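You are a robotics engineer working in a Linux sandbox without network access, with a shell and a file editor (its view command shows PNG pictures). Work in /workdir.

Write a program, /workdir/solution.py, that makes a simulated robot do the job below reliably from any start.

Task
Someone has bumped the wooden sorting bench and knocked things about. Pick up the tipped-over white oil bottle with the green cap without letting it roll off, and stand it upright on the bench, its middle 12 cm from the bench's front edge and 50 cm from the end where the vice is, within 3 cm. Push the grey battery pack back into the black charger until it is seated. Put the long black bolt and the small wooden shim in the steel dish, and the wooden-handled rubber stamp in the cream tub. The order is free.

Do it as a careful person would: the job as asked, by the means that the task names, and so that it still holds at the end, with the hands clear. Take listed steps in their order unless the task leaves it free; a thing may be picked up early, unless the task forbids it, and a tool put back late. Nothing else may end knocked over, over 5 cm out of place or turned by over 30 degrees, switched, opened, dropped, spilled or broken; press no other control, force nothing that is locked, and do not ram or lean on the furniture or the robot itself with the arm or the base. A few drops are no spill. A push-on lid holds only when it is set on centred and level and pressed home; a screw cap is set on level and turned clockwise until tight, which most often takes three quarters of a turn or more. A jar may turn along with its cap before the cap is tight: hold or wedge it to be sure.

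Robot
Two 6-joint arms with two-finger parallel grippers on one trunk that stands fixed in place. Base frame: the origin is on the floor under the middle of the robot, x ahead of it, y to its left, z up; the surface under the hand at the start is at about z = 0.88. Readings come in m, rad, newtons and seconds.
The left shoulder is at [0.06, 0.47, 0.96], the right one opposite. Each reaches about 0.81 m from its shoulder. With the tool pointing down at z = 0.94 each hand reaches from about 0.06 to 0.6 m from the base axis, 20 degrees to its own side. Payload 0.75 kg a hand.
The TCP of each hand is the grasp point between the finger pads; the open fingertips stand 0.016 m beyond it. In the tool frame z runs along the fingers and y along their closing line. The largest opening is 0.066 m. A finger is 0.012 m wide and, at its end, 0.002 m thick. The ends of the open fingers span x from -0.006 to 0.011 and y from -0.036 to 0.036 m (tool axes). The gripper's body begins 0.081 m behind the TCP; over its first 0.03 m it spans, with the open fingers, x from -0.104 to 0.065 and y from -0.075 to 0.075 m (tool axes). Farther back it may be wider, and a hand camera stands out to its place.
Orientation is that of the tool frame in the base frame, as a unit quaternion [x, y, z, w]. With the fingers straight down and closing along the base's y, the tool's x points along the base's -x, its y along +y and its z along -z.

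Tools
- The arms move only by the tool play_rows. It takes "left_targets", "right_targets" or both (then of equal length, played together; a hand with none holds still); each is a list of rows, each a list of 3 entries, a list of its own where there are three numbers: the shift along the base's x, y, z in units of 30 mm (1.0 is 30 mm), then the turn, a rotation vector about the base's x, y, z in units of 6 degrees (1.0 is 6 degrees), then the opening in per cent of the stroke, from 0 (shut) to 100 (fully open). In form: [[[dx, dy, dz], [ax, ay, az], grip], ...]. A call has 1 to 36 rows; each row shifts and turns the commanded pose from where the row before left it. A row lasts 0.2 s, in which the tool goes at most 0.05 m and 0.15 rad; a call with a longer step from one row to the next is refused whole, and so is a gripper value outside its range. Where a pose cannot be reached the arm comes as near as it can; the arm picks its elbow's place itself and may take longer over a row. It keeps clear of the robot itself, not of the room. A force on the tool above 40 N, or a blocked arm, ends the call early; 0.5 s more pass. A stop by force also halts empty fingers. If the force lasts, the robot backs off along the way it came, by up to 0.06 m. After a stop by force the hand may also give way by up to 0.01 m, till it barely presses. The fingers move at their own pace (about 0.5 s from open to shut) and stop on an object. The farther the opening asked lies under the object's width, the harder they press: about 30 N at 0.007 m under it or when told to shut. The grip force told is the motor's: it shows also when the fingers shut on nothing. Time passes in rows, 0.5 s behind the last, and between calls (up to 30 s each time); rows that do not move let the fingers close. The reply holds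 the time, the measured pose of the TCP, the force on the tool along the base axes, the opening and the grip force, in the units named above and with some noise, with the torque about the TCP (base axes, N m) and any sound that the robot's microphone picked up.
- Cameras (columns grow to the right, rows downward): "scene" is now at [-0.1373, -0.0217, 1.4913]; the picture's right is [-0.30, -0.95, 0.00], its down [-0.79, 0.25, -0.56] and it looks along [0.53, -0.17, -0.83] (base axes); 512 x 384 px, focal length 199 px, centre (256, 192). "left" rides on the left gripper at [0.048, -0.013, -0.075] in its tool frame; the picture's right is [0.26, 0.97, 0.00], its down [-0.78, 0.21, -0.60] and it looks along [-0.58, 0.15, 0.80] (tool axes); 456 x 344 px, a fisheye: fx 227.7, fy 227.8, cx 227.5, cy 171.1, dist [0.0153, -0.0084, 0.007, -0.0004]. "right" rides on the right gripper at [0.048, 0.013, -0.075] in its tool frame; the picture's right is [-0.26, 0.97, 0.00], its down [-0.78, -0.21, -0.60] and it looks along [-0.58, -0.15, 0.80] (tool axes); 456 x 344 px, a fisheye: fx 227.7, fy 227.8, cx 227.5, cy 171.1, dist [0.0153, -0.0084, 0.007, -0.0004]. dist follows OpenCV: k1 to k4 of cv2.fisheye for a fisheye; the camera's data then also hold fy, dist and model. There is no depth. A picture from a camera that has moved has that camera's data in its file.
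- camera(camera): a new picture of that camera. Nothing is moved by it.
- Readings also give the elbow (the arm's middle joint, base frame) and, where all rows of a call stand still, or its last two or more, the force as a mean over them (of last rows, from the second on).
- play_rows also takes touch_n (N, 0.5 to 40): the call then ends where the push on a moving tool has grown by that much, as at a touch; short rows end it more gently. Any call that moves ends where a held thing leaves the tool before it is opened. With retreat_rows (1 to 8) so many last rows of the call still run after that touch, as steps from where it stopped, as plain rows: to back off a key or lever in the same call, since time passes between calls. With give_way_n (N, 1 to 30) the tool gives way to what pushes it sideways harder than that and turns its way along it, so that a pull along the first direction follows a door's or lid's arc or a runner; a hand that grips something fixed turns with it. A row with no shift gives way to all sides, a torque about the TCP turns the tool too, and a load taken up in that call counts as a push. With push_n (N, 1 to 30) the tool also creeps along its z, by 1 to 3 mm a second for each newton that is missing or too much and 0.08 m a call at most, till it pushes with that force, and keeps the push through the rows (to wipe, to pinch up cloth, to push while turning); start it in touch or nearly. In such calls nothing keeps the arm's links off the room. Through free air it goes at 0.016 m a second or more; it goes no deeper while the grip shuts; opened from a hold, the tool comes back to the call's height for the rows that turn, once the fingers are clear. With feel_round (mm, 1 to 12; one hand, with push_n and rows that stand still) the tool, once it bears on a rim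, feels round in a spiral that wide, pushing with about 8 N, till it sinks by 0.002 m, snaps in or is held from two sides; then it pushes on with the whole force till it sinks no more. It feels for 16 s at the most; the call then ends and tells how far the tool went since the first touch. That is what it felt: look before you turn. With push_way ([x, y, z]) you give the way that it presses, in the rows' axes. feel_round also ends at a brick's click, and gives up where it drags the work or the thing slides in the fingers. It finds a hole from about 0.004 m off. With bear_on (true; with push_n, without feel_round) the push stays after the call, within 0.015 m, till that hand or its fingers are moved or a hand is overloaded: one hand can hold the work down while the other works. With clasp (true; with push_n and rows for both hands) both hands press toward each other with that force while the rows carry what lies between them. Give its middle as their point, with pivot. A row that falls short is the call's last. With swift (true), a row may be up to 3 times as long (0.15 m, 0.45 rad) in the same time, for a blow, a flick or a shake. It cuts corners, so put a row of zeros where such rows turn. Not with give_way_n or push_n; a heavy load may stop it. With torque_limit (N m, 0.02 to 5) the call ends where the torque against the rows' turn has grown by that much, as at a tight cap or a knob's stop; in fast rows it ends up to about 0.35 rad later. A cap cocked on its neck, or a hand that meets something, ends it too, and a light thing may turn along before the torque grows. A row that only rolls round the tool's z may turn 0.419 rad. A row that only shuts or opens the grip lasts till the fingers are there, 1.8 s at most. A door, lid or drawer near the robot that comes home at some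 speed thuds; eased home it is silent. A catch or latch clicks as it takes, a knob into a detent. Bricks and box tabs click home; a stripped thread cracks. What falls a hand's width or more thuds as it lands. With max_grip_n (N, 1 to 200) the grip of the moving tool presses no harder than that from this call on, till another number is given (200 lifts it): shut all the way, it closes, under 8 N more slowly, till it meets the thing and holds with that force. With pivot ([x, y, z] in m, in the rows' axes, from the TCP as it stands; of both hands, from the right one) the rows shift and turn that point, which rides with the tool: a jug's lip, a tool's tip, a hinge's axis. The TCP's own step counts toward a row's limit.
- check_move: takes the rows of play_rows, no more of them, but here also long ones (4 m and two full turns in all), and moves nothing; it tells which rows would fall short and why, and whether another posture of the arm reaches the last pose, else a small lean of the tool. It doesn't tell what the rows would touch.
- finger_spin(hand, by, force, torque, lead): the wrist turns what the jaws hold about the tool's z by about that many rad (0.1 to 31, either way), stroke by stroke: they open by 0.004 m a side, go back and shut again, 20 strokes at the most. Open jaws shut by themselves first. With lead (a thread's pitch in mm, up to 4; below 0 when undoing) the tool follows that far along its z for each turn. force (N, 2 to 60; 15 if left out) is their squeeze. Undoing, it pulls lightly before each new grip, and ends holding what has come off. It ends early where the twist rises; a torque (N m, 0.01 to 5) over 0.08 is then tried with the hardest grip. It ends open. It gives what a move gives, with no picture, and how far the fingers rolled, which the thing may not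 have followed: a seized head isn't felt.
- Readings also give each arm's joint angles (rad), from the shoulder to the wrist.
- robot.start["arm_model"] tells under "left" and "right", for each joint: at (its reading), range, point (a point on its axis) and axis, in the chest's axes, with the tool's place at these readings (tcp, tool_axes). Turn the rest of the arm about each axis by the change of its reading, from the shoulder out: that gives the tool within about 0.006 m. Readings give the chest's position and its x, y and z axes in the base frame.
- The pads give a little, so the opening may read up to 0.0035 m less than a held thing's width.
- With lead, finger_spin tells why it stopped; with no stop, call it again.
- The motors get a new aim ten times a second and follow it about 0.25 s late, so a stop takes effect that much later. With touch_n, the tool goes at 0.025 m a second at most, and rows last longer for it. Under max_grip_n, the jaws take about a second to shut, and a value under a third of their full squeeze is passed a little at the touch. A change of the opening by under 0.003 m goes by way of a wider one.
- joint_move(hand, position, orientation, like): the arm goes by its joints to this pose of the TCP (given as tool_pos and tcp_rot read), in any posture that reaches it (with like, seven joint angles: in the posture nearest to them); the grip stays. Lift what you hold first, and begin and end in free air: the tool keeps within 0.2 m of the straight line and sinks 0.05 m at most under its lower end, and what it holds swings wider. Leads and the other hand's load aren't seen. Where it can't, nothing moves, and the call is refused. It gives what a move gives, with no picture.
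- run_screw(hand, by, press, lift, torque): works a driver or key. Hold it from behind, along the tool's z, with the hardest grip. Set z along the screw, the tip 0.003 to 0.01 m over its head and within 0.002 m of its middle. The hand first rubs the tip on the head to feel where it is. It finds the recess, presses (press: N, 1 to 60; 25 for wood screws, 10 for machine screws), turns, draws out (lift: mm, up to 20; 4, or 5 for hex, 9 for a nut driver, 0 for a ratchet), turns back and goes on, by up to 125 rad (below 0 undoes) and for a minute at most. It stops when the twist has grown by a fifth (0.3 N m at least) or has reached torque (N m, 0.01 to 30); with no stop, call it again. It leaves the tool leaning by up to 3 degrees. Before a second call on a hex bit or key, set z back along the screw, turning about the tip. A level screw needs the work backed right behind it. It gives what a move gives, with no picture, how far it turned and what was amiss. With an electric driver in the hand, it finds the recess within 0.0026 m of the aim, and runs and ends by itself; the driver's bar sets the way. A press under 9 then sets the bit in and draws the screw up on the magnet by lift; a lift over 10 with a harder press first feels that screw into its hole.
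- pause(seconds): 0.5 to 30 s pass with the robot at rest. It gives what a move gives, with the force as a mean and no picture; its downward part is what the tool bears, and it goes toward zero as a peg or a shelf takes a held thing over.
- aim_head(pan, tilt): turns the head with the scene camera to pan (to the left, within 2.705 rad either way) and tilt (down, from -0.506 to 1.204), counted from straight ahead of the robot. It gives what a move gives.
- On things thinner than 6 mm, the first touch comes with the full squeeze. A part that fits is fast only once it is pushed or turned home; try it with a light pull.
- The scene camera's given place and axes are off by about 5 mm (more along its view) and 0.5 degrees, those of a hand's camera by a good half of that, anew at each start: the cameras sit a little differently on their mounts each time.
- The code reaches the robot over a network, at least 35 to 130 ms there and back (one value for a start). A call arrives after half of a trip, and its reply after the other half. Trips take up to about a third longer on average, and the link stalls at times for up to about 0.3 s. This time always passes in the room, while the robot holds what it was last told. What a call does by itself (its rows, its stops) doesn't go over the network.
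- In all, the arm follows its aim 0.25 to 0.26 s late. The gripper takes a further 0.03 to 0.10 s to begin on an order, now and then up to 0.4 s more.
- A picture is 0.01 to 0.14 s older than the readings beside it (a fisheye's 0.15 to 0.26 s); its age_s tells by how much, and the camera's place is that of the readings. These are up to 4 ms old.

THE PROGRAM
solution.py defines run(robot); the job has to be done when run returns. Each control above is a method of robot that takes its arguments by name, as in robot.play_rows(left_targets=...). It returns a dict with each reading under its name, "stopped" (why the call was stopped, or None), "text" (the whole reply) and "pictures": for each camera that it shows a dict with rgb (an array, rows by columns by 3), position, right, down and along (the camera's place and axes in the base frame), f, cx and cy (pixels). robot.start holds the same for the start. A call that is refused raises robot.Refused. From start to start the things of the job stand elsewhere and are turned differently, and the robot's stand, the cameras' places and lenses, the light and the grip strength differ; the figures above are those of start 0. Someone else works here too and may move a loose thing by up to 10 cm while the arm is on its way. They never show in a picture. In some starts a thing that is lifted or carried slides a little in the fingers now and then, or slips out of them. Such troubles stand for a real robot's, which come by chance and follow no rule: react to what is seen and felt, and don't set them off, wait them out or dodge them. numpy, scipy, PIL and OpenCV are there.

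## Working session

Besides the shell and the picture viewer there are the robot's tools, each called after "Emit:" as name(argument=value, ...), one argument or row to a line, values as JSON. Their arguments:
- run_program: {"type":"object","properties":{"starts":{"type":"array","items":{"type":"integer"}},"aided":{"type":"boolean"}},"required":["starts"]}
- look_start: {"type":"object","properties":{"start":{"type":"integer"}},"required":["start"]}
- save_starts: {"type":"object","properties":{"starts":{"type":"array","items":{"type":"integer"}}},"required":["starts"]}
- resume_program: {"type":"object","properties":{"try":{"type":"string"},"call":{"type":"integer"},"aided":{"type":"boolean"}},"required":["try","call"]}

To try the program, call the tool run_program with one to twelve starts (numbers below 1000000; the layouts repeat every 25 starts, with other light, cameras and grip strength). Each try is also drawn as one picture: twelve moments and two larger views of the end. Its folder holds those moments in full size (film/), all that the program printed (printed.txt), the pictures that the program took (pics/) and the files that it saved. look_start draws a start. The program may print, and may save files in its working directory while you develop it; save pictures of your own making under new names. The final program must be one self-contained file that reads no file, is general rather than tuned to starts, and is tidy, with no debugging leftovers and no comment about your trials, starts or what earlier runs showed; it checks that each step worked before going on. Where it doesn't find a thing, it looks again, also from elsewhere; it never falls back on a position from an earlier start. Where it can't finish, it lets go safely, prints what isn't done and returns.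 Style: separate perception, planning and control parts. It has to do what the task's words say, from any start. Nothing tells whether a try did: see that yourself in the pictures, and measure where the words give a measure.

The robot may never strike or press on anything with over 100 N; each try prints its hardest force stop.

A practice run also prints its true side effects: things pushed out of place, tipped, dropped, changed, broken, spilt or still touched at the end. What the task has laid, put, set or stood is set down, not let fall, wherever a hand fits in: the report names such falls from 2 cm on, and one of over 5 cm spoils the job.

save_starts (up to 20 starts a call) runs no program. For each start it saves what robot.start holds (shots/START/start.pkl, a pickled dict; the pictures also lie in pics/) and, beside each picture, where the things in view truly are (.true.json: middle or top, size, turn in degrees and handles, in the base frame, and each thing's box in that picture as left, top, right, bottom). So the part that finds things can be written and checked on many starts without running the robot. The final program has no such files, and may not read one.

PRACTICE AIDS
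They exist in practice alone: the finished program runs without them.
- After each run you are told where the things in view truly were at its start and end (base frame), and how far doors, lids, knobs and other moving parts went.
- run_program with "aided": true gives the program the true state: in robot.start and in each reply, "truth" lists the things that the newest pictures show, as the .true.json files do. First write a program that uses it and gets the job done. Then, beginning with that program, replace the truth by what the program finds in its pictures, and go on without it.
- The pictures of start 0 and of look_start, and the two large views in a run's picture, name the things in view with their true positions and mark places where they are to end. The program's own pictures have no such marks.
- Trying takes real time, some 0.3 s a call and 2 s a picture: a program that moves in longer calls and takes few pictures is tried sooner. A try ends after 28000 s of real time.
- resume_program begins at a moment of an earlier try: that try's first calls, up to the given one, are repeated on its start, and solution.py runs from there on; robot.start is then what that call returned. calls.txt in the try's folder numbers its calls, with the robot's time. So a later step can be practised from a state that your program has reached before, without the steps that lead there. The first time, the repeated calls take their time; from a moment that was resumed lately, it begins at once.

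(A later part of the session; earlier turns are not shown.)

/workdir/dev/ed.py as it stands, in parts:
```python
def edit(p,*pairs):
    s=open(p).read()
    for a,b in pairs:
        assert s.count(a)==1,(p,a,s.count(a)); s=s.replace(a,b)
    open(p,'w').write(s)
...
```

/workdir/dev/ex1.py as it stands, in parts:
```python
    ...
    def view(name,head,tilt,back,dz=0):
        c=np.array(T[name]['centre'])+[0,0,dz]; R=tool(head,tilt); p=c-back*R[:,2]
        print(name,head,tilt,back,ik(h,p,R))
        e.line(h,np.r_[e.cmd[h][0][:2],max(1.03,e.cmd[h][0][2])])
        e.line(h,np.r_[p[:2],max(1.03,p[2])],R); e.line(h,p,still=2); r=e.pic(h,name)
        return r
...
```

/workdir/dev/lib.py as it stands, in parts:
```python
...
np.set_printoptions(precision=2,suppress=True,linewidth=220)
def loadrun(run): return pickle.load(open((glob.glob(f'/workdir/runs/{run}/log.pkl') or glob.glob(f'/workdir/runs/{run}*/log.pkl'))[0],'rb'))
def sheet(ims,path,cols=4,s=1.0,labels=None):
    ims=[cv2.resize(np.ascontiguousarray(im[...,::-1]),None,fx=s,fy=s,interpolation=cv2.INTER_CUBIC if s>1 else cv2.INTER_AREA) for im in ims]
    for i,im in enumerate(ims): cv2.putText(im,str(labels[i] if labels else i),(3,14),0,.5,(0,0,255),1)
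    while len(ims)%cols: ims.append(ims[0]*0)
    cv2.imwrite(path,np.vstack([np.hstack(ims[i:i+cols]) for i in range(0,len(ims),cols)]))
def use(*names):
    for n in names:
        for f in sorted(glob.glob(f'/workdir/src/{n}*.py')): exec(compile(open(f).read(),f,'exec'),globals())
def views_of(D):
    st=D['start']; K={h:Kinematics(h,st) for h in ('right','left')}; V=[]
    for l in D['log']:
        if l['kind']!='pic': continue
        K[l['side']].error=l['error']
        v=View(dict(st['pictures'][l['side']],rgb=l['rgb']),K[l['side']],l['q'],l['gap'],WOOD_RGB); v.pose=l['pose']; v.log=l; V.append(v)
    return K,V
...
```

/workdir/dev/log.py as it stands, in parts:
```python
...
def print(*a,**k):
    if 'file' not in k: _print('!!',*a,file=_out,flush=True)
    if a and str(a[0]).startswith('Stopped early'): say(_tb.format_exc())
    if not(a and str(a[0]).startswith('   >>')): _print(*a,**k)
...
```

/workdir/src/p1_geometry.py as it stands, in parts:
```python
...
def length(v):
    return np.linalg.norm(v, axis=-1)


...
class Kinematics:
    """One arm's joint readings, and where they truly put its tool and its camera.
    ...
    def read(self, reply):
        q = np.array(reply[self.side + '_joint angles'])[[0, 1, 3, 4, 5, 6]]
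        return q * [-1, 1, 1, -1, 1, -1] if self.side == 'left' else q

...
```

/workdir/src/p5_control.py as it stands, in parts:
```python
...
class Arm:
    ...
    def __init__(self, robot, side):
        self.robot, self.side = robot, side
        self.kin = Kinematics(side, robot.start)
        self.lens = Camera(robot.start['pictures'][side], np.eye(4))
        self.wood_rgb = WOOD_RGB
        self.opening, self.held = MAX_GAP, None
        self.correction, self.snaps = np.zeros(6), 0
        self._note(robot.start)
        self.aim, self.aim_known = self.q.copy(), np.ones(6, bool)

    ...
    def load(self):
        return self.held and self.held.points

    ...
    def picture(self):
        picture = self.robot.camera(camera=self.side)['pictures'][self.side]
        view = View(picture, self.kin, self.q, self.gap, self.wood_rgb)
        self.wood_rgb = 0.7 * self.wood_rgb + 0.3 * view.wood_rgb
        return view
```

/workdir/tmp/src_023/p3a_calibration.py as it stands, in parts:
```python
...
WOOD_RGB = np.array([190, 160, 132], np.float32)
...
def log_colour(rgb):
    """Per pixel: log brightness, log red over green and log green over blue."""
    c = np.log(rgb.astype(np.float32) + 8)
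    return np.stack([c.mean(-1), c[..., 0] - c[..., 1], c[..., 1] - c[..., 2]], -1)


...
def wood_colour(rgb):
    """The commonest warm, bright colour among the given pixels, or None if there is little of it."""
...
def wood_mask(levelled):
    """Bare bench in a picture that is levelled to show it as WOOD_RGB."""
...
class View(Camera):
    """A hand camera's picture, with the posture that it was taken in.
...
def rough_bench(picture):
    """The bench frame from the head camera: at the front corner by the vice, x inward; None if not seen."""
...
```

View /workdir/tmp/s.png

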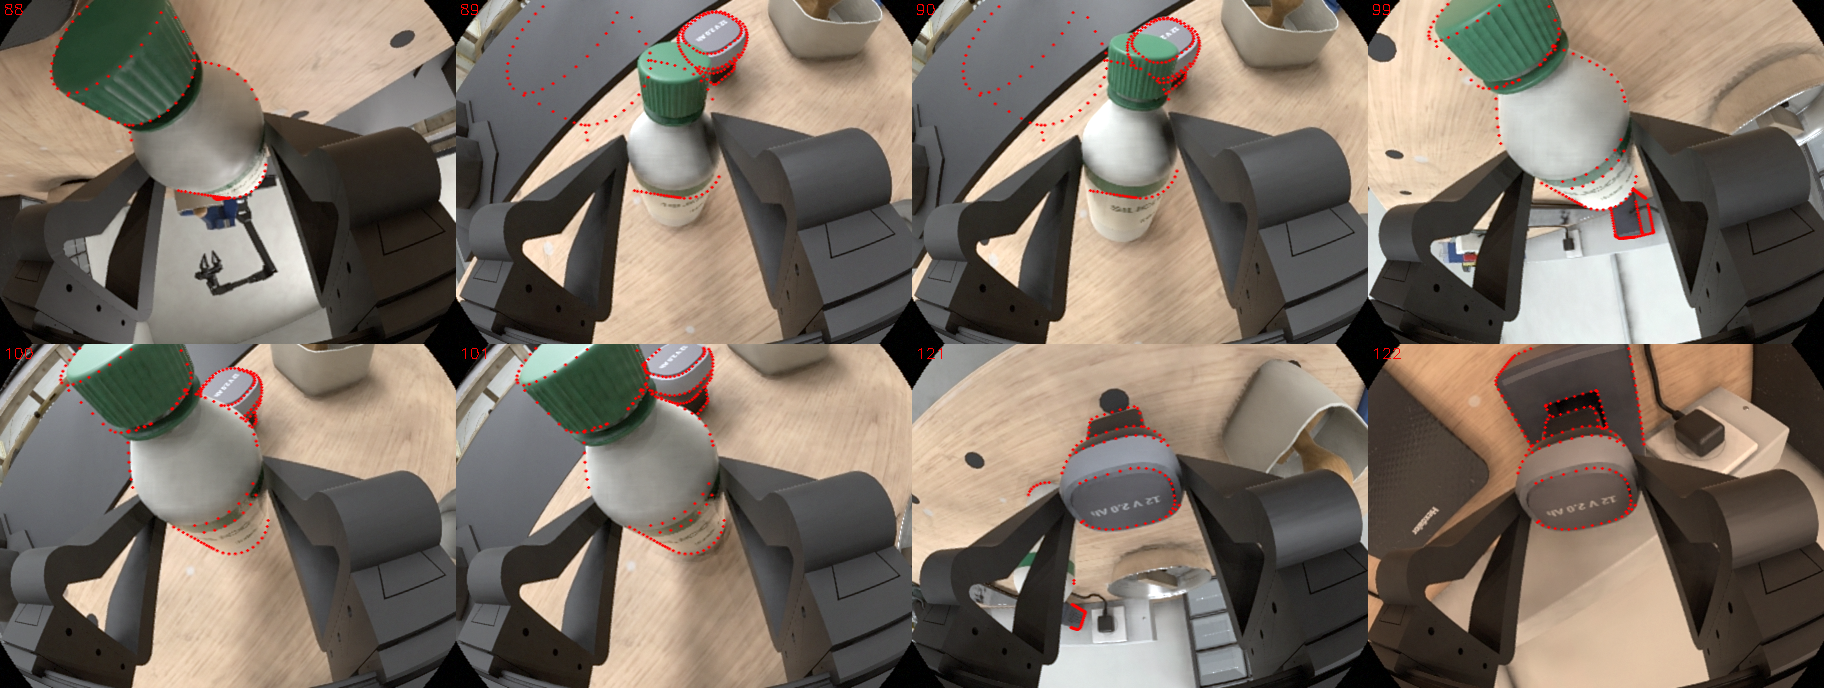

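```bash
cd /workdir; sed -n 1,200p src/p3a_calibration.py
```

```text
# ======================================================================================
# Perception: pictures, calibration and the bench
# ======================================================================================

BENCH_Z = 0.88
WOOD_RGB = np.array([190, 160, 132], np.float32)

# Each material's log_colour where the bench shows as WOOD_RGB: lit, shaded, and the spread of brightness, warmth and tint.
COLOURS = {
    WOOD: ((5.24, 0.157, 0.167), (5.02, 0.171, 0.190), (0.07, 0.013, 0.016)),
    WHITE: ((5.48, 0.010, 0.035), (4.90, 0.095, 0.120), (0.11, 0.024, 0.024)),
    GREEN: ((4.80, -0.45, 0.270), (4.30, -0.40, 0.260), (0.16, 0.075, 0.140)),
    ORANGE: ((4.95, 0.245, 0.350), (4.30, 0.340, 0.460), (0.13, 0.035, 0.045)),
    OLIVE: ((4.85, 0.135, 0.188), (4.00, 0.215, 0.275), (0.09, 0.019, 0.019)),
    BLACK: ((3.90, 0.130, 0.110), (2.90, 0.030, -0.02), (0.28, 0.095, 0.065)),
    GREY: ((5.05, -0.015, -0.05), (4.45, 0.070, 0.055), (0.19, 0.024, 0.021)),
    PLATE: ((5.10, 0.015, -0.05), (4.55, 0.015, -0.055), (0.16, 0.018, 0.020)),
    CREAM: ((5.00, 0.060, 0.110), (4.15, 0.100, 0.150), (0.15, 0.026, 0.022)),
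    STEEL: ((5.15, 0.020, 0.045), (4.35, 0.025, 0.050), (0.16, 0.020, 0.022)),
    SLATE: ((4.35, -0.035, -0.115), (3.75, 0.110, 0.040), (0.21, 0.042, 0.028)),
    BLUE: ((5.15, -0.07, -0.250), (4.40, -0.26, -0.690), (0.16, 0.050, 0.075)),
}
# What else a picture may show, and how often: the bench lit and in shadow, grey things, and anything at all.
BACKDROP = [(2.0, COLOURS[WOOD]), (0.25, ((4.95, 0.174, 0.193), (4.55, 0.180, 0.195), (0.11, 0.018, 0.018))),
            (0.2, ((5.2, 0.04, 0.05), (4.5, 0.04, 0.02), (0.3, 0.07, 0.05))),
            (0.2, ((5.0, 0.05, 0.05), (3.6, 0.05, 0.05), (0.6, 0.25, 0.25)))]


def log_colour(rgb):
    """Per pixel: log brightness, log red over green and log green over blue."""
    c = np.log(rgb.astype(np.float32) + 8)
    return np.stack([c.mean(-1), c[..., 0] - c[..., 1], c[..., 1] - c[..., 2]], -1)


class Palette:
    """A table of how likely each colour is to be each material rather than backdrop, from 0 to 255."""

    LOW, STEP, SIZE = np.array([2.1, -0.8, -0.9]), np.array([0.07, 0.014, 0.014]), (56, 96, 112)

    def __init__(self):
        colours = (np.stack(grid(*map(np.arange, self.SIZE))).T * self.STEP + self.LOW).astype(np.float32)
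        backdrop = sum(share * self._density(colours, *colour) for share, colour in BACKDROP)
        self.table = np.zeros((OTHER + 1, len(colours)), np.uint8)
        for material, colour in COLOURS.items():
            self.table[material] = 255 / (1 + backdrop / self._density(colours, *colour))

    @staticmethod
    def _density(colours, lit, shaded, spread):
        axes = np.array([[1, 0, 0], [0, 0.5, -1], [0, 0.5, 1]]) / spread
        off, way = (colours - np.float32(lit)) @ np.float32(axes), np.float32(np.subtract(shaded, lit) @ axes)
        off -= np.clip(off @ way / (way @ way), 0, 1)[:, None] * way
        return (1 + np.einsum('ij,ij->i', off, off) / 8) ** -5.5 / (np.prod(spread) * (1 + length(way) / 2.5))

    def entries(self, levelled):
        """Each pixel's place in the table."""
        cells = np.round((log_colour(cv2.GaussianBlur(levelled, (0, 0), 0.7)) - self.LOW) / self.STEP).astype(int)
        return np.ravel_multi_index(np.moveaxis(cells, -1, 0), self.SIZE, 'clip').astype(np.float32)


PALETTE = Palette()


def wood_colour(rgb):
    """The commonest warm, bright colour among the given pixels, or None if there is little of it."""
    colour = log_colour(rgb)
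    warm = (colour[:, 0] > 4.2) & (colour[:, 1] > 0.08) & (colour[:, 2] > 0.08)
    if warm.sum() < 1500:
        return None
    return np.median(rgb[length((colour - np.median(colour[warm], 0)) / [0.4, 0.08, 0.08]) < 1.5], 0)


def wood_mask(levelled):
    """Bare bench in a picture that is levelled to show it as WOOD_RGB."""
    off = log_colour(cv2.GaussianBlur(levelled, (0, 0), 1.0)) - log_colour(WOOD_RGB)
    mask = (length(off[..., 1:]) < 0.10) & (np.abs(off[..., 0]) < 0.5)
    _, labels, stats, _ = cv2.connectedComponentsWithStats((~mask).astype(np.uint8))
    stain = (stats[labels, cv2.CC_STAT_AREA] < 120) & (off[..., 0] > -0.1)
    return (mask | stain).astype(np.uint8)


class View(Camera):
    """A hand camera's picture, with the posture that it was taken in.

    usual_wood is the colour that this camera has so far shown for the bench; it serves where little is in sight.
    """

    def __init__(self, picture, kin, q, gap, usual_wood):
        super().__init__(picture, kin.camera(q))
        self.kin, self.q, self.gap, self.rgb = kin, q, gap, picture['rgb']
        self.clear = clear_pixels(self, kin.lens(), gap)
        self.wood_rgb = wood_colour(self.rgb[self.clear > 0][::4])
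        if self.wood_rgb is None:
            self.wood_rgb = usual_wood
        self.levelled = self.rgb * (WOOD_RGB / self.wood_rgb).astype(np.float32)
        self.wood = cv2.erode(wood_mask(self.levelled) & self.clear, np.ones((5, 5)))
        self.entries = PALETTE.entries(self.levelled)

    @property
    def tool(self):
        return self.pose @ inverse(self.kin.lens())

    def hide(self, load):
        """Leave out the pixels that show a carried thing, given as points in the tool frame."""
        self.clear = clear_pixels(self, self.kin.lens(), self.gap, load)
        self.wood = self.wood & self.clear

    def colours(self, pixels):
        return sample(self.entries, pixels, cv2.INTER_NEAREST).astype(np.int32)

    def likeness(self, pixels, materials):
        """How much the picture looks like the given materials at the given pixels, from 0 to 1."""
        return PALETTE.table[materials, self.colours(pixels)] / np.float32(255)


class Grain:
    """The wood grain of the bench top, seen from above at 1 mm a cell, and where it is known."""

    CELL, HALF_PATCH, HALF_SPAN = 0.001, 24, 400

    def __init__(self, corner, texture, weight):
        self.corner, self.texture, self.weight = np.array(corner), texture, weight

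    @classmethod
    def of(cls, view):
        ahead = view.position[:2] + 0.2 * view.pose[:2, Z]
        corner = np.round(ahead / cls.CELL).astype(int) - cls.HALF_SPAN
        span = 2 * cls.HALF_SPAN
        cells = np.stack(grid(*[np.arange(1.5, span, 4)] * 2), -1).reshape(span // 4, span // 4, 2)
        points = cls.points(cells + corner)
        pixels = cv2.resize(view.project(points).astype(np.float32), (span, span))
        footprint = length(points - view.position) ** 2 / (view.position[Z] - BENCH_Z) / view.focal[0]
        footprint = cv2.resize(footprint.astype(np.float32), (span, span))
        seen = (cv2.remap(view.wood, pixels, None, cv2.INTER_NEAREST) > 0) & (footprint < 0.0035)
        shade = cv2.remap(np.log(view.rgb[..., 1:].mean(-1, dtype=np.float32) + 5), pixels, None, cv2.INTER_LINEAR)
        mask = seen.astype(np.float32)
        fine, coarse = (cv2.GaussianBlur(shade * mask, (0, 0), s) / (cv2.GaussianBlur(mask, (0, 0), s) + 1e-4)
                        for s in (1.0, 5.0))
        j, i, width, height = cv2.boundingRect(seen.astype(np.uint8))
        window = np.s_[i:i + height, j:j + width]
        weight = mask / np.maximum(footprint / cls.CELL, 1) ** 3
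        return cls(corner + [i, j], (np.clip(fine - coarse, -0.06, 0.06) * mask)[window].copy(), weight[window].copy())

    @classmethod
    def merged(cls, grains):
        low = np.min([g.corner for g in grains], 0)
        size = np.max([g.corner + g.texture.shape for g in grains], 0) - low
        texture, weight = np.zeros((2, *size), np.float32)
        for g in grains:
            (i, j), (h, w) = g.corner - low, g.texture.shape
            texture[i:i + h, j:j + w] += g.texture * g.weight
            weight[i:i + h, j:j + w] += g.weight
        return cls(low, texture / (weight + 1e-6), weight)

    @classmethod
    def points(cls, cells):
        return np.concatenate([cells * cls.CELL, np.full(cells.shape[:-1] + (1,), BENCH_Z)], -1)

    def cut(self, layer, corner, shape):
        """The part of a layer that starts at another corner; zero where it is unknown."""
        shift = np.c_[np.eye(2), (self.corner - corner)[::-1]]
        return cv2.warpAffine(layer, shift, tuple(shape[::-1]), flags=cv2.INTER_NEAREST)

    def overlap(self, other):
        if not self.texture.size or not other.texture.size:
            return np.zeros(self.texture.shape, bool)
        return (self.weight > 0) & (other.cut(other.weight, self.corner, self.weight.shape) > 0)

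    def match(self, other, reach):
        """Places of the same patches of grain in this map and in the other, sought within reach cells."""
        none, h = (np.zeros((0, 3)),) * 2, self.HALF_PATCH
        both = self.overlap(other)
        if both.sum() < 8 * h * h:
            return none
        filled = cv2.blur(both.astype(np.float32), (2 * h, 2 * h))[h:-h:h, h:-h:h] > 0.8
        middles = np.argwhere(filled) * h + h
        theirs = other.cut(other.texture, self.corner - reach, np.add(both.shape, 2 * reach))
        pairs = []
        for i, j in middles[::len(middles) // 60 + 1]:
            score = cv2.matchTemplate(theirs[i - h:i + h + 2 * reach, j - h:j + h + 2 * reach],
                                      self.texture[i - h:i + h, j - h:j + h], cv2.TM_CCOEFF_NORMED)
            _, best, _, (b, a) = cv2.minMaxLoc(score)
            if best > 0.55 and 0 < min(a, b) and max(a, b) < 2 * reach:
                pairs.append([i, j, i + a - reach + peak(score[a - 1:a + 2, b]),
                              j + b - reach + peak(score[a, b - 1:b + 2])])
        if len(pairs) < 5:
            return none
        pairs = np.array(pairs) - 0.5
        _, agree = cv2.estimateAffine2D(pairs[:, :2].copy(), pairs[:, 2:].copy(),
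                                        ransacReprojThreshold=3.5 if reach > 12 else 1.5)
        if agree is None or agree.sum() < max(5, 0.4 * len(pairs)):
            return none
        pairs = pairs[agree[:, 0] > 0]
        return self.points(pairs[:, :2] + self.corner), self.points(pairs[:, 2:] + self.corner)


def peak(three):
    """Where a parabola through three neighbouring values peaks, counted from the middle one."""
    return 0.5 * (three[2] - three[0]) / (2 * three[1] - three[0] - three[2] + 1e-12)
```

```bash
cd /workdir; cat > dev/t_wood.py <<'EOF'
exec(open('/workdir/dev/lib.py').read()); use('p0','p1','p2','p3','p4')
ims=[];lab=[]
for run in sorted(sum([glob.glob(f'runs/{r}*/log.pkl') for r in sys.argv[1:]],[])):
    D=pickle.load(open(run,'rb')); P=[l for l in D['log'] if l['kind']=='pic']; K,V=views_of(D)
    for side in ('left','right'):
        I=[i for i,l in enumerate(P) if l['side']==side]; C=np.array([log_colour(V[i].wood_rgb) for i in I]); m=np.median(C,0); d=C-m
        bad=[(I[k],d[k].round(2).tolist()) for k in range(len(I)) if length(d[k,1:])>0.045 or abs(d[k,0])>0.3]
        print(run[5:17],side,len(I),m.round(2),'sd',(1.48*np.median(abs(d),0)).round(3),bad,flush=True)
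        for i,_ in bad: ims.append(V[i].rgb); lab.append(run[14:17]+' %d'%i)
sheet(ims[:24],'tmp/s.png',cols=6,s=.6,labels=lab)
EOF
python3 dev/t_wood.py 024 023_start21 022
```

```text
022_start129 left 18 [5.06 0.16 0.25] sd [0.07 0.   0.01] []
022_start129 right 93 [4.98 0.18 0.28] sd [0.12 0.01 0.01] [(59, [-0.3100000023841858, 0.029999999329447746, 0.0])]
022_start135 left 49 [4.93 0.14 0.15] sd [0.06 0.01 0.01] []
022_start135 right 174 [4.96 0.13 0.21] sd [0.15 0.01 0.01] []
022_start154 left 18 [5.01 0.15 0.2 ] sd [0.06 0.01 0.01] []
022_start154 right 113 [4.82 0.12 0.18] sd [0.12 0.01 0.01] [(88, [0.2199999988079071, -0.009999999776482582, -0.05000000074505806])]
022_start160 left 9 [5.06 0.19 0.27] sd [0.07 0.   0.  ] []
022_start160 right 112 [5.01 0.18 0.25] sd [0.12 0.01 0.01] [(64, [-0.4300000071525574, 0.019999999552965164, 0.0]), (97, [0.10999999940395355, -0.019999999552965164, -0.07000000029802322]), (98, [0.10999999940395355, -0.019999999552965164, -0.07000000029802322])]
022_start54/ left 9 [4.96 0.14 0.2 ] sd [0.09 0.   0.01] []
022_start54/ right 112 [4.87 0.16 0.22] sd [0.1  0.01 0.01] [(87, [0.17000000178813934, -0.029999999329447746, -0.05000000074505806]), (88, [0.18000000715255737, -0.029999999329447746, -0.03999999910593033]), (89, [0.25999999046325684, -0.029999999329447746, -0.03999999910593033])]
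023_start210 left 9 [5.06 0.1  0.17] sd [0.04 0.   0.01] []
023_start210 right 109 [4.85 0.12 0.17] sd [0.13 0.01 0.01] [(54, [0.30000001192092896, -0.009999999776482582, -0.019999999552965164])]
024_start209 left 46 [4.96 0.12 0.17] sd [0.11 0.01 0.01] [(29, [-0.3700000047683716, 0.019999999552965164, 0.009999999776482582])]
024_start209 right 32 [5.   0.1  0.15] sd [0.16 0.   0.01] []
024_start211 left 9 [5.16 0.18 0.2 ] sd [0.03 0.   0.  ] []
024_start211 right 63 [5.21 0.19 0.2 ] sd [0.11 0.01 0.01] []
024_start212 left 9 [4.92 0.15 0.18] sd [0.11 0.01 0.01] []
024_start212 right 65 [4.88 0.17 0.2 ] sd [0.11 0.01 0.01] []
024_start213 left 9 [5.24 0.15 0.19] sd [0.04 0.   0.  ] []
024_start213 right 66 [5.11 0.15 0.19] sd [0.11 0.   0.01] [(50, [-0.1599999964237213, -0.05000000074505806, -0.019999999552965164])]
024_start214 left 9 [4.95 0.14 0.2 ] sd [0.06 0.   0.01] []
024_start214 right 62 [5.14 0.18 0.21] sd [0.1  0.01 0.01] []
024_start215 left 29 [4.83 0.16 0.18] sd [0.08 0.01 0.01] []
024_start215 right 56 [4.94 0.12 0.16] sd [0.12 0.01 0.01] [(72, [0.18000000715255737, 0.05000000074505806, 0.019999999552965164]), (73, [0.18000000715255737, 0.05000000074505806, 0.019999999552965164])]
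024_start229 left 22 [4.81 0.23 0.24] sd [0.05 0.01 0.  ] []
024_start229 right 134 [4.82 0.26 0.28] sd [0.12 0.01 0.01] [(21, [0.07000000029802322, -0.17000000178813934, -0.15000000596046448]), (34, [-0.2199999988079071, -0.17000000178813934, -0.1599999964237213]), (35, [-0.3100000023841858, -0.18000000715255737, -0.20000000298023224]), (48, [-0.15000000596046448, -0.03999999910593033, -0.03999999910593033]), (70, [-0.10999999940395355, -0.05999999865889549, -0.019999999552965164]), (87, [0.11999999731779099, -0.029999999329447746, -0.07999999821186066]), (94, [0.07000000029802322, -0.03999999910593033, -0.05000000074505806]), (105, [0.07000000029802322, -0.17000000178813934, -0.17000000178813934]), (108, [0.3799999952316284, -0.18000000715255737, -0.17000000178813934]), (109, [0.10999999940395355, -0.17000000178813934, -0.17000000178813934]), (111, [0.1899999976158142, -0.17000000178813934, -0.17000000178813934]), (114, [0.2199999988079071, -0.18000000715255737, -0.17000000178813934]), (116, [0.2800000011920929, -0.18000000715255737, -0.17000000178813934]), (122, [0.09000000357627869, -0.18000000715255737, -0.17000000178813934]), (123, [0.10999999940395355, -0.17000000178813934, -0.17000000178813934]), (124, [0.20000000298023224, -0.18000000715255737, -0.17000000178813934]), (127, [0.1899999976158142, -0.17000000178813934, -0.17000000178813934]), (131, [0.14000000059604645, -0.17000000178813934, -0.18000000715255737]), (132, [0.20999999344348907, -0.17000000178813934, -0.17000000178813934]), (133, [0.23999999463558197, -0.17000000178813934, -0.17000000178813934]), (154, [-0.11999999731779099, -0.05999999865889549, -0.05999999865889549]), (155, [0.27000001072883606, -0.17000000178813934, -0.17000000178813934])]
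024_start235 left 9 [4.94 0.15 0.15] sd [0.03 0.01 0.01] []
024_start235 right 104 [4.97 0.16 0.17] sd [0.15 0.01 0.01] []
```

```bash
cd /workdir; sed -n 200,340p src/p3a_calibration.py; ls shots | wc -l; ls shots/0 shots/0/pics
```

```text
def on_bench(place, rays):
    """Where rays of a camera meet the bench, and how those points move when the camera is nudged."""
    way = rays @ place[:3, :3].T
    arm = way * ((BENCH_Z - place[Z, 3]) / way[:, Z:])
    along = np.eye(3)[:2] - (way[:, :2] / way[:, Z:])[:, :, None] * UP
    return (place[:3, 3] + arm)[:, :2], np.concatenate([along, np.cross(arm[:, None], along)], -1)


class Calibration:
    """Finds both arms' errors, and each picture's true pose, from the grain that pictures share."""

    PLAY = np.array([0.0005] * 3 + [0.002] * 3)
    MATCH_SPREAD = 0.0005

    def __init__(self, kinematics):
        self.kinematics = list(kinematics)
        self.map = None

    def solve(self, views):
        """Adjust everything together; returns the share of each arm's views that are tied to others."""
        for reach in (36, 14, 5):
            grains = [Grain.of(view) for view in views]
            links = self._links(views, grains, reach)
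            for tolerance in np.geomspace(max(reach / 2, 2), 2, 8):
                self._step(views, links, tolerance)
        tied = {i for link in links for i in link[:2]}
        if tied:
            self.map = Grain.merged([Grain.of(views[i]) for i in tied])
        return min(np.mean([i in tied for i, view in enumerate(views) if view.kin is kin]) for kin in self.kinematics)

    @staticmethod
    def _links(views, grains, reach):
        shared = np.zeros((len(views),) * 2)
        for i, j in itertools.combinations(range(len(views)), 2):
            shared[i, j] = shared[j, i] = grains[i].overlap(grains[j]).sum()
        links = []
        for i, j in sorted({(min(i, j), max(i, j)) for i in range(len(views)) for j in np.argsort(-shared[i])[:6]}):
            here, there = grains[i].match(grains[j], reach) if i != j else ((), ())
            if len(here):
                links.append((i, j, views[i].local(here), views[j].local(there)))
        return links

    def _step(self, views, links, tolerance):
        """One robust Gauss-Newton step on the views' poses and the arms' errors."""
        count = 6 * len(views) + 18 * len(self.kinematics)
        normal, gradient = np.zeros((count, count)), np.zeros(count)

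        def add(columns, slope, miss):
            normal[np.ix_(columns, columns)] += slope.T @ slope
            gradient[columns] += slope.T @ miss

        for i, j, rays_i, rays_j in links:
            (a, slope_a), (b, slope_b) = on_bench(views[i].pose, rays_i), on_bench(views[j].pose, rays_j)
            weight = self._weight(a - b, tolerance)
            add(np.r_[6 * i:6 * i + 6, 6 * j:6 * j + 6],
                (np.concatenate([slope_a, -slope_b], -1) * weight[..., None]).reshape(-1, 12), ((a - b) * weight).ravel())
        blocks = [6 * len(views) + 18 * k + np.arange(18) for k in range(len(self.kinematics))]
        for kin, block in zip(self.kinematics, blocks):
            own = [i for i, view in enumerate(views) if view.kin is kin]
            q = np.array([views[i].q for i in own])
            expected = kin.camera(q)
            slopes = np.stack([difference(kin.camera(q, kin.error + 1e-5 * e), expected) for e in np.eye(18)], -1) / 1e-5
            for i, place, slope in zip(own, expected, slopes):
                add(np.r_[6 * i:6 * i + 6, block], np.c_[np.eye(6), -slope] / self.PLAY[:, None],
                    difference(views[i].pose, place) / self.PLAY)
            add(block, np.diag(1 / kin.ERROR_SPREAD), kin.error / kin.ERROR_SPREAD)
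        step = -np.linalg.solve(normal, gradient)
        for i, view in enumerate(views):
            view.pose = nudged(view.pose, step[6 * i:6 * i + 6])
        for kin, block in zip(self.kinematics, blocks):
            kin.error = kin.error + step[block]

    def _weight(self, miss, tolerance):
        return 1 / np.hypot(self.MATCH_SPREAD, length(miss) / tolerance)[:, None]

    def register(self, view):
        """Correct a later picture's pose against the grain of the first ones."""
        expected = view.pose
        here, there = Grain.of(view).match(self.map, 10)
        rays, stiffness = view.local(here), np.diag(1 / (2 * self.PLAY) ** 2)
        for tolerance in (8, 4, 2, 2) if len(here) else ():
            spots, slope = on_bench(view.pose, rays)
            weight = self._weight(spots - there[:, :2], tolerance)
            slope, miss = (slope * weight[..., None]).reshape(-1, 6), ((spots - there[:, :2]) * weight).ravel()
            view.pose = nudged(view.pose, -np.linalg.solve(slope.T @ slope + stiffness, slope.T @ miss
                                                           + stiffness @ difference(view.pose, expected)))
        return len(here)


def rough_bench(picture):
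    """The bench frame from the head camera: at the front corner by the vice, x inward; None if not seen."""
    x, y = np.arange(0.05, 1.1, 0.005), np.arange(-1.0, 1.0, 0.005)
    points = np.stack(np.broadcast_arrays(x[:, None], y, BENCH_Z), -1)
    rgb = sample(picture['rgb'], Camera(picture, given_pose(picture)).project(points))
    wood_rgb = wood_colour(rgb.reshape(-1, 3))
    if wood_rgb is None:
        return None
    wood = cv2.morphologyEx(wood_mask(rgb * (WOOD_RGB / wood_rgb)), cv2.MORPH_OPEN, np.ones((3, 3)))
    _, labels, stats, _ = cv2.connectedComponentsWithStats(wood)
    top = labels == 1 + np.argmax(stats[1:, cv2.CC_STAT_AREA])
    front = np.median(x[top.argmax(0)[top.any(0)]])
    rows = top[(x > front + 0.18) & (x < front + 0.42) & top.any(1)]
    if len(rows) < 10:
        return None
    return pose(p=[front, np.median(y[::-1][rows[:, ::-1].argmax(1)]), BENCH_Z])


def edge_points(views, bench, starts, outward):
    """Where the wood ends along scan lines across an edge (bench frame), as seen from the bench's side of it."""
    steps = np.arange(-0.07, 0.07, 0.001)
    lines = starts[:, None] + steps[:, None] * outward
    found = []
    for view in views:
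        pixels = view.project(apply(bench, lines))
        wood, clear = sample(view.wood, pixels) > 0, sample(view.clear, pixels) > 0
        eye = apply(inverse(bench), view.position)
        for line, on, visible in zip(lines, wood, clear):
            last = len(on) - 1 - on[::-1].argmax()
            if 10 < last < len(on) - 25 and on[last - 10:last].all() and visible[last:last + 25].all():
                spot = line[last]
                if (spot - eye) @ outward > 0.005 and length(spot - eye) < 0.55:
                    found.append(spot + outward * 2.5 * length(spot - eye) / view.focal[0])
    return np.array(found).reshape(-1, 3)


def measure_bench(views, bench):
    """The bench frame from calibrated hand pictures; None where they don't show both edges."""
    along = np.arange(-1.0, -0.24, 0.01)
    front = edge_points(views, bench, along[:, None] * [0, 1, 0], np.array([-1.0, 0, 0]))
    across = np.arange(0.18, 0.44, 0.01)
    end = edge_points(views, bench, across[:, None] * [1, 0, 0], np.array([0, 1.0, 0]))
    if len(front) < 20 or len(end) < 6:
        return None
    slopes, offsets = grid(np.arange(-0.06, 0.061, 0.004), np.arange(-0.07, 0.07, 0.002))
    close = np.abs(front[:, X] - slopes[:, None] * (front[:, Y] + 0.6) - offsets[:, None]) < 0.004
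    front = front[close[close.sum(1).argmax()]]
    slope, offset = np.polyfit(front[:, Y], front[:, X], 1)
    side = np.median(end[:, Y] + slope * end[:, X])
    return bench @ pose(turn(Z, -slope), [offset + slope * side, side - slope * offset, 0])
40
shots/0:
pics
start.pkl

shots/0/pics:
000_left.json
000_left.png
000_left.true.json
000_right.json
000_right.png
000_right.true.json
000_scene.json
000_scene.png
000_scene.true.json
```

```bash
cd /workdir; python3 - <<'EOF'
exec(open('dev/ed.py').read())
edit('src/p3a_calibration.py',('''def wood_colour(rgb):
    """The commonest warm, bright colour among the given pixels, or None if there is little of it."""
    colour = log_colour(rgb)
    warm = (colour[:, 0] > 4.2) & (colour[:, 1] > 0.08) & (colour[:, 2] > 0.08)
    if warm.sum() < 1500:
        return None
    return np.median(rgb[length((colour - np.median(colour[warm], 0)) / [0.4, 0.08, 0.08]) < 1.5], 0)
''','''def wood_colour(rgb, earlier=()):
    """The bench's colour among the given pixels, or as in the camera's earlier pictures if there is little of it.

    A camera keeps its cast, so the hue is that of the earlier pictures; in the first ones it is the warmest common hue.
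    """
    colour, usual = log_colour(rgb), np.median(earlier, 0) if len(earlier) else WOOD_RGB
    bright = colour[colour[:, 0] > 4.2]
    if len(bright) < 1500:
        return usual
    hue = np.quantile(bright[:, 1:], 0.8, axis=0) if len(earlier) < 5 else log_colour(usual)[1:]
    alike = bright[length(bright[:, 1:] - hue) < 0.05]
    if len(alike) < 1200:
        return usual
    return np.median(rgb[length((colour - np.median(alike, 0)) / [0.4, 0.08, 0.08]) < 1.5], 0)
'''),
('''    """A hand camera's picture, with the posture that it was taken in.

    usual_wood is the colour that this camera has so far shown for the bench; it serves where little is in sight.
    """

    def __init__(self, picture, kin, q, gap, usual_wood):''','''    """A hand camera's picture, with the posture that it was taken in and the colours that the bench had in earlier ones."""

    def __init__(self, picture, kin, q, gap, earlier_woods):'''),
('''        self.wood_rgb = wood_colour(self.rgb[self.clear > 0][::4])
        if self.wood_rgb is None:
            self.wood_rgb = usual_wood
''','''        self.wood_rgb = wood_colour(self.rgb[self.clear > 0][::4], earlier_woods)
'''),
('''    wood_rgb = wood_colour(rgb.reshape(-1, 3))
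    if wood_rgb is None:
        return None
    wood = cv2.morphologyEx(wood_mask(rgb * (WOOD_RGB / wood_rgb)), cv2.MORPH_OPEN, np.ones((3, 3)))
    _, labels''','''    wood = cv2.morphologyEx(wood_mask(rgb * (WOOD_RGB / wood_colour(rgb.reshape(-1, 3)))), cv2.MORPH_OPEN, np.ones((3, 3)))
    if not wood.any():
        return None
    _, labels'''))
edit('src/p5_control.py',("        self.wood_rgb = WOOD_RGB\n","        self.woods = []\n"),
("""self.gap, self.wood_rgb)
        self.wood_rgb = 0.7 * self.wood_rgb + 0.3 * view.wood_rgb
""","""self.gap, self.woods)
        self.woods.append(view.wood_rgb)
"""))
edit('dev/lib.py',("""V=[]
    for l in D['log']:""","""V=[]; woods={'left':[],'right':[]}
    for l in D['log']:"""),("l['gap'],WOOD_RGB); v.pose=l['pose'];","l['gap'],woods[l['side']] if len(woods[l['side']])>=5 or 'woods' not in D else D['woods'][l['side']]); woods[l['side']].append(v.wood_rgb); v.pose=l['pose'];"),
("""def loadrun(run): return pickle.load(open((glob.glob(f'/workdir/runs/{run}/log.pkl') or glob.glob(f'/workdir/runs/{run}*/log.pkl'))[0],'rb'))""",
"""def loadrun(run):
    D=pickle.load(open((glob.glob(f'/workdir/runs/{run}/log.pkl') or glob.glob(f'/workdir/runs/{run}*/log.pkl'))[0],'rb'))
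    if 'wood_colour' in globals(): D['woods']={s:[wood_colour(l['rgb'][:170].reshape(-1,3)[::2]) for l in D['log'] if l['kind']=='pic' and l['side']==s][:7] for s in ('left','right')}
    return D"""))
EOF
python3 dev/t_wood.py 024 022_start16 022_start5 | cut -c1-330
cat > dev/t_cast.py <<'EOF'
exec(open('/workdir/dev/lib.py').read()); use('p0','p1','p2','p3')
# synthetic casts on scene pictures and on first survey pictures
G=[(1,1,1),(1.13,1,.87),(.87,1,1.13),(.9,1.06,.9),(1.08,.94,1.08),(.6,.6,.6),(1.2,1.2,1.2)]
def cast(rgb,g): return np.clip(rgb*np.array(g),0,255).astype(np.uint8)
for run in sorted(glob.glob('runs/02[34]*/log.pkl')):
    D=pickle.load(open(run,'rb')); import json
    f=sorted(glob.glob(run[:-7]+'pics/*scene.png'))[-1]; j=json.load(open(f[:-3]+'json')); rgb=cv2.imread(f)[...,::-1]
    out=[]
    for g in G:
        b=rough_bench(dict(j,rgb=cast(rgb,g))); out.append(None if b is None else ((b-D['bench'])[:2,3]*1e3).round().astype(int).tolist())
    worst=0
    for side in ('left','right'):
        P=[l for l in D['log'] if l['kind']=='pic' and l['side']==side][:9]; k=Kinematics(side,D['start'])
        for g in G:
            W=[]
            for l in P: W.append(View(dict(D['start']['pictures'][side],rgb=cast(l['rgb'],g)),k,l['q'],l['gap'],W).wood_rgb)
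            h=log_colour(np.array(W)/g)[:,1:]
            if g==G[0]: ref=np.median(h,0)
            worst=max(worst,length(h-ref).max())
    print(run[5:17],log_colour(wood_colour(rgb.reshape(-1,3))).round(2),out,'hand worst %.3f'%worst,flush=True)
EOF
python3 dev/t_cast.py
```

```text
022_start160 left 9 [5.06 0.2  0.27] sd [0.07 0.01 0.  ] []
022_start160 right 112 [5.01 0.18 0.25] sd [0.11 0.01 0.01] [(64, [-0.4300000071525574, 0.019999999552965164, 0.0])]
022_start54/ left 9 [4.96 0.14 0.2 ] sd [0.09 0.01 0.01] []
022_start54/ right 112 [4.87 0.16 0.22] sd [0.1  0.01 0.01] [(87, [0.17000000178813934, -0.029999999329447746, -0.05000000074505806]), (88, [0.17000000178813934, -0.029999999329447746, -0.05000000074505806]), (89, [0.25999999046325684, -0.029999999329447746, -0.05000000074505806])]
024_start209 left 46 [4.96 0.13 0.17] sd [0.11 0.01 0.01] [(29, [-0.3700000047683716, 0.009999999776482582, 0.009999999776482582])]
024_start209 right 32 [5.   0.1  0.15] sd [0.16 0.   0.01] []
024_start211 left 9 [5.16 0.18 0.2 ] sd [0.02 0.   0.01] []
024_start211 right 63 [5.21 0.19 0.2 ] sd [0.11 0.01 0.01] []
024_start212 left 9 [4.92 0.15 0.18] sd [0.1  0.01 0.  ] []
024_start212 right 65 [4.88 0.17 0.2 ] sd [0.1  0.01 0.01] []
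024_start213 left 9 [5.24 0.15 0.19] sd [0.04 0.   0.  ] []
024_start213 right 66 [5.11 0.15 0.19] sd [0.1  0.   0.01] [(50, [-0.1599999964237213, -0.03999999910593033, -0.019999999552965164])]
024_start214 left 9 [4.95 0.14 0.2 ] sd [0.06 0.   0.01] []
024_start214 right 62 [5.14 0.18 0.21] sd [0.1  0.01 0.01] []
024_start215 left 29 [4.83 0.16 0.18] sd [0.07 0.01 0.01] []
024_start215 right 56 [4.93 0.12 0.16] sd [0.11 0.01 0.01] []
024_start229 left 22 [4.81 0.23 0.24] sd [0.05 0.01 0.  ] []
024_start229 right 134 [4.8  0.26 0.28] sd [0.11 0.01 0.01] [(105, [-0.33000001311302185, 0.019999999552965164, -0.009999999776482582])]
024_start235 left 9 [4.94 0.15 0.15] sd [0.03 0.01 0.01] []
024_start235 right 104 [4.97 0.16 0.17] sd [0.15 0.01 0.01] []
023_start200 [5.02 0.02 0.01] [[-15, -7], [-15, -7], [-15, -9], [-15, -7], [-15, -7], [-15, -7], [-15, -12]] hand worst 0.022
023_start201 [5.02 0.2  0.29] [[-24, 14], [-24, 14], [-24, 14], [-24, 14], [-24, 14], [-24, 14], [-24, 14]] hand worst 0.023
023_start202 [4.96 0.15 0.2 ] [[-30, 3], [-30, 3], [-30, 3], [-30, 3], [-30, 3], [-30, 3], [-30, 3]] hand worst 0.023
023_start203 [4.94 0.12 0.17] [[-37, -6], [-37, -6], [-37, -6], [-37, -6], [-40, -6], [-37, -6], [-37, -6]] hand worst 0.028
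023_start205 [5.3  0.   0.05] [[-34, -1], [-34, -1], [-34, -1], [-34, -1], [-34, -1], [-34, -1], [-34, -1]] hand worst 0.070
023_start206 [5.09 0.23 0.26] [[-35, -3], [-35, -3], [-35, -3], [-35, -3], [-35, -3], [-35, -3], [-35, -3]] hand worst 0.024
023_start207 [5.16 0.04 0.09] [[-27, -1], [-27, -1], [-27, -6], [-27, -1], [-27, -1], [-27, -1], [-27, -1]] hand worst 0.157
023_start208 [5.04 0.18 0.21] [[-44, 1], [-44, 1], [-44, 1], [-44, 1], [-44, 1], [-44, 1], [-44, 1]] hand worst 0.019
023_start210 [ 5.21 -0.03  0.01] [[-34, 12], [-34, 12], [-34, 12], [-34, 12], [-34, 12], [-34, 12], [-34, 12]] hand worst 0.023
024_start209 [5.02 0.04 0.12] [[-40, -4], [-35, -4], [-35, -4], [-35, -4], [-45, -4], [-40, -4], [-45, -4]] hand worst 0.026
024_start211 [5.16 0.21 0.2 ] [[-26, 8], [-26, 3], [-26, 8], [-26, 3], [-26, 8], [-26, 8], [-26, 8]] hand worst 0.163
024_start212 [4.88 0.16 0.18] [[-24, -1], [-24, -1], [-24, -1], [-24, -1], [-24, -1], [-24, -1], [-24, -1]] hand worst 0.027
024_start213 [5.27 0.02 0.07] [[-42, -5], [-42, -5], [-42, -5], [-42, -5], [-42, -5], [-42, -5], [-42, -5]] hand worst 0.050
024_start214 [4.99 0.17 0.22] [[-21, 13], [-21, 13], [-21, 13], [-21, 13], [-21, 13], [-21, 13], [-21, 13]] hand worst 0.033
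024_start215 [4.89 0.15 0.17] [[-35, 5], [-35, 5], [-35, 5], [-35, 5], [-35, 5], [-45, 5], [-35, 5]] hand worst 0.028
024_start229 [5.07 0.03 0.05] [[-23, 1], [-23, -1], [-23, -1], [-23, -1], [-23, 1], [-23, 4], [-23, -1]] hand worst 0.020
024_start235 [5.01 0.14 0.17] [[-21, 1], [-21, 1], [-21, 1], [-21, 1], [-21, 1], [-21, 1], [-21, 1]] hand worst 0.019
```

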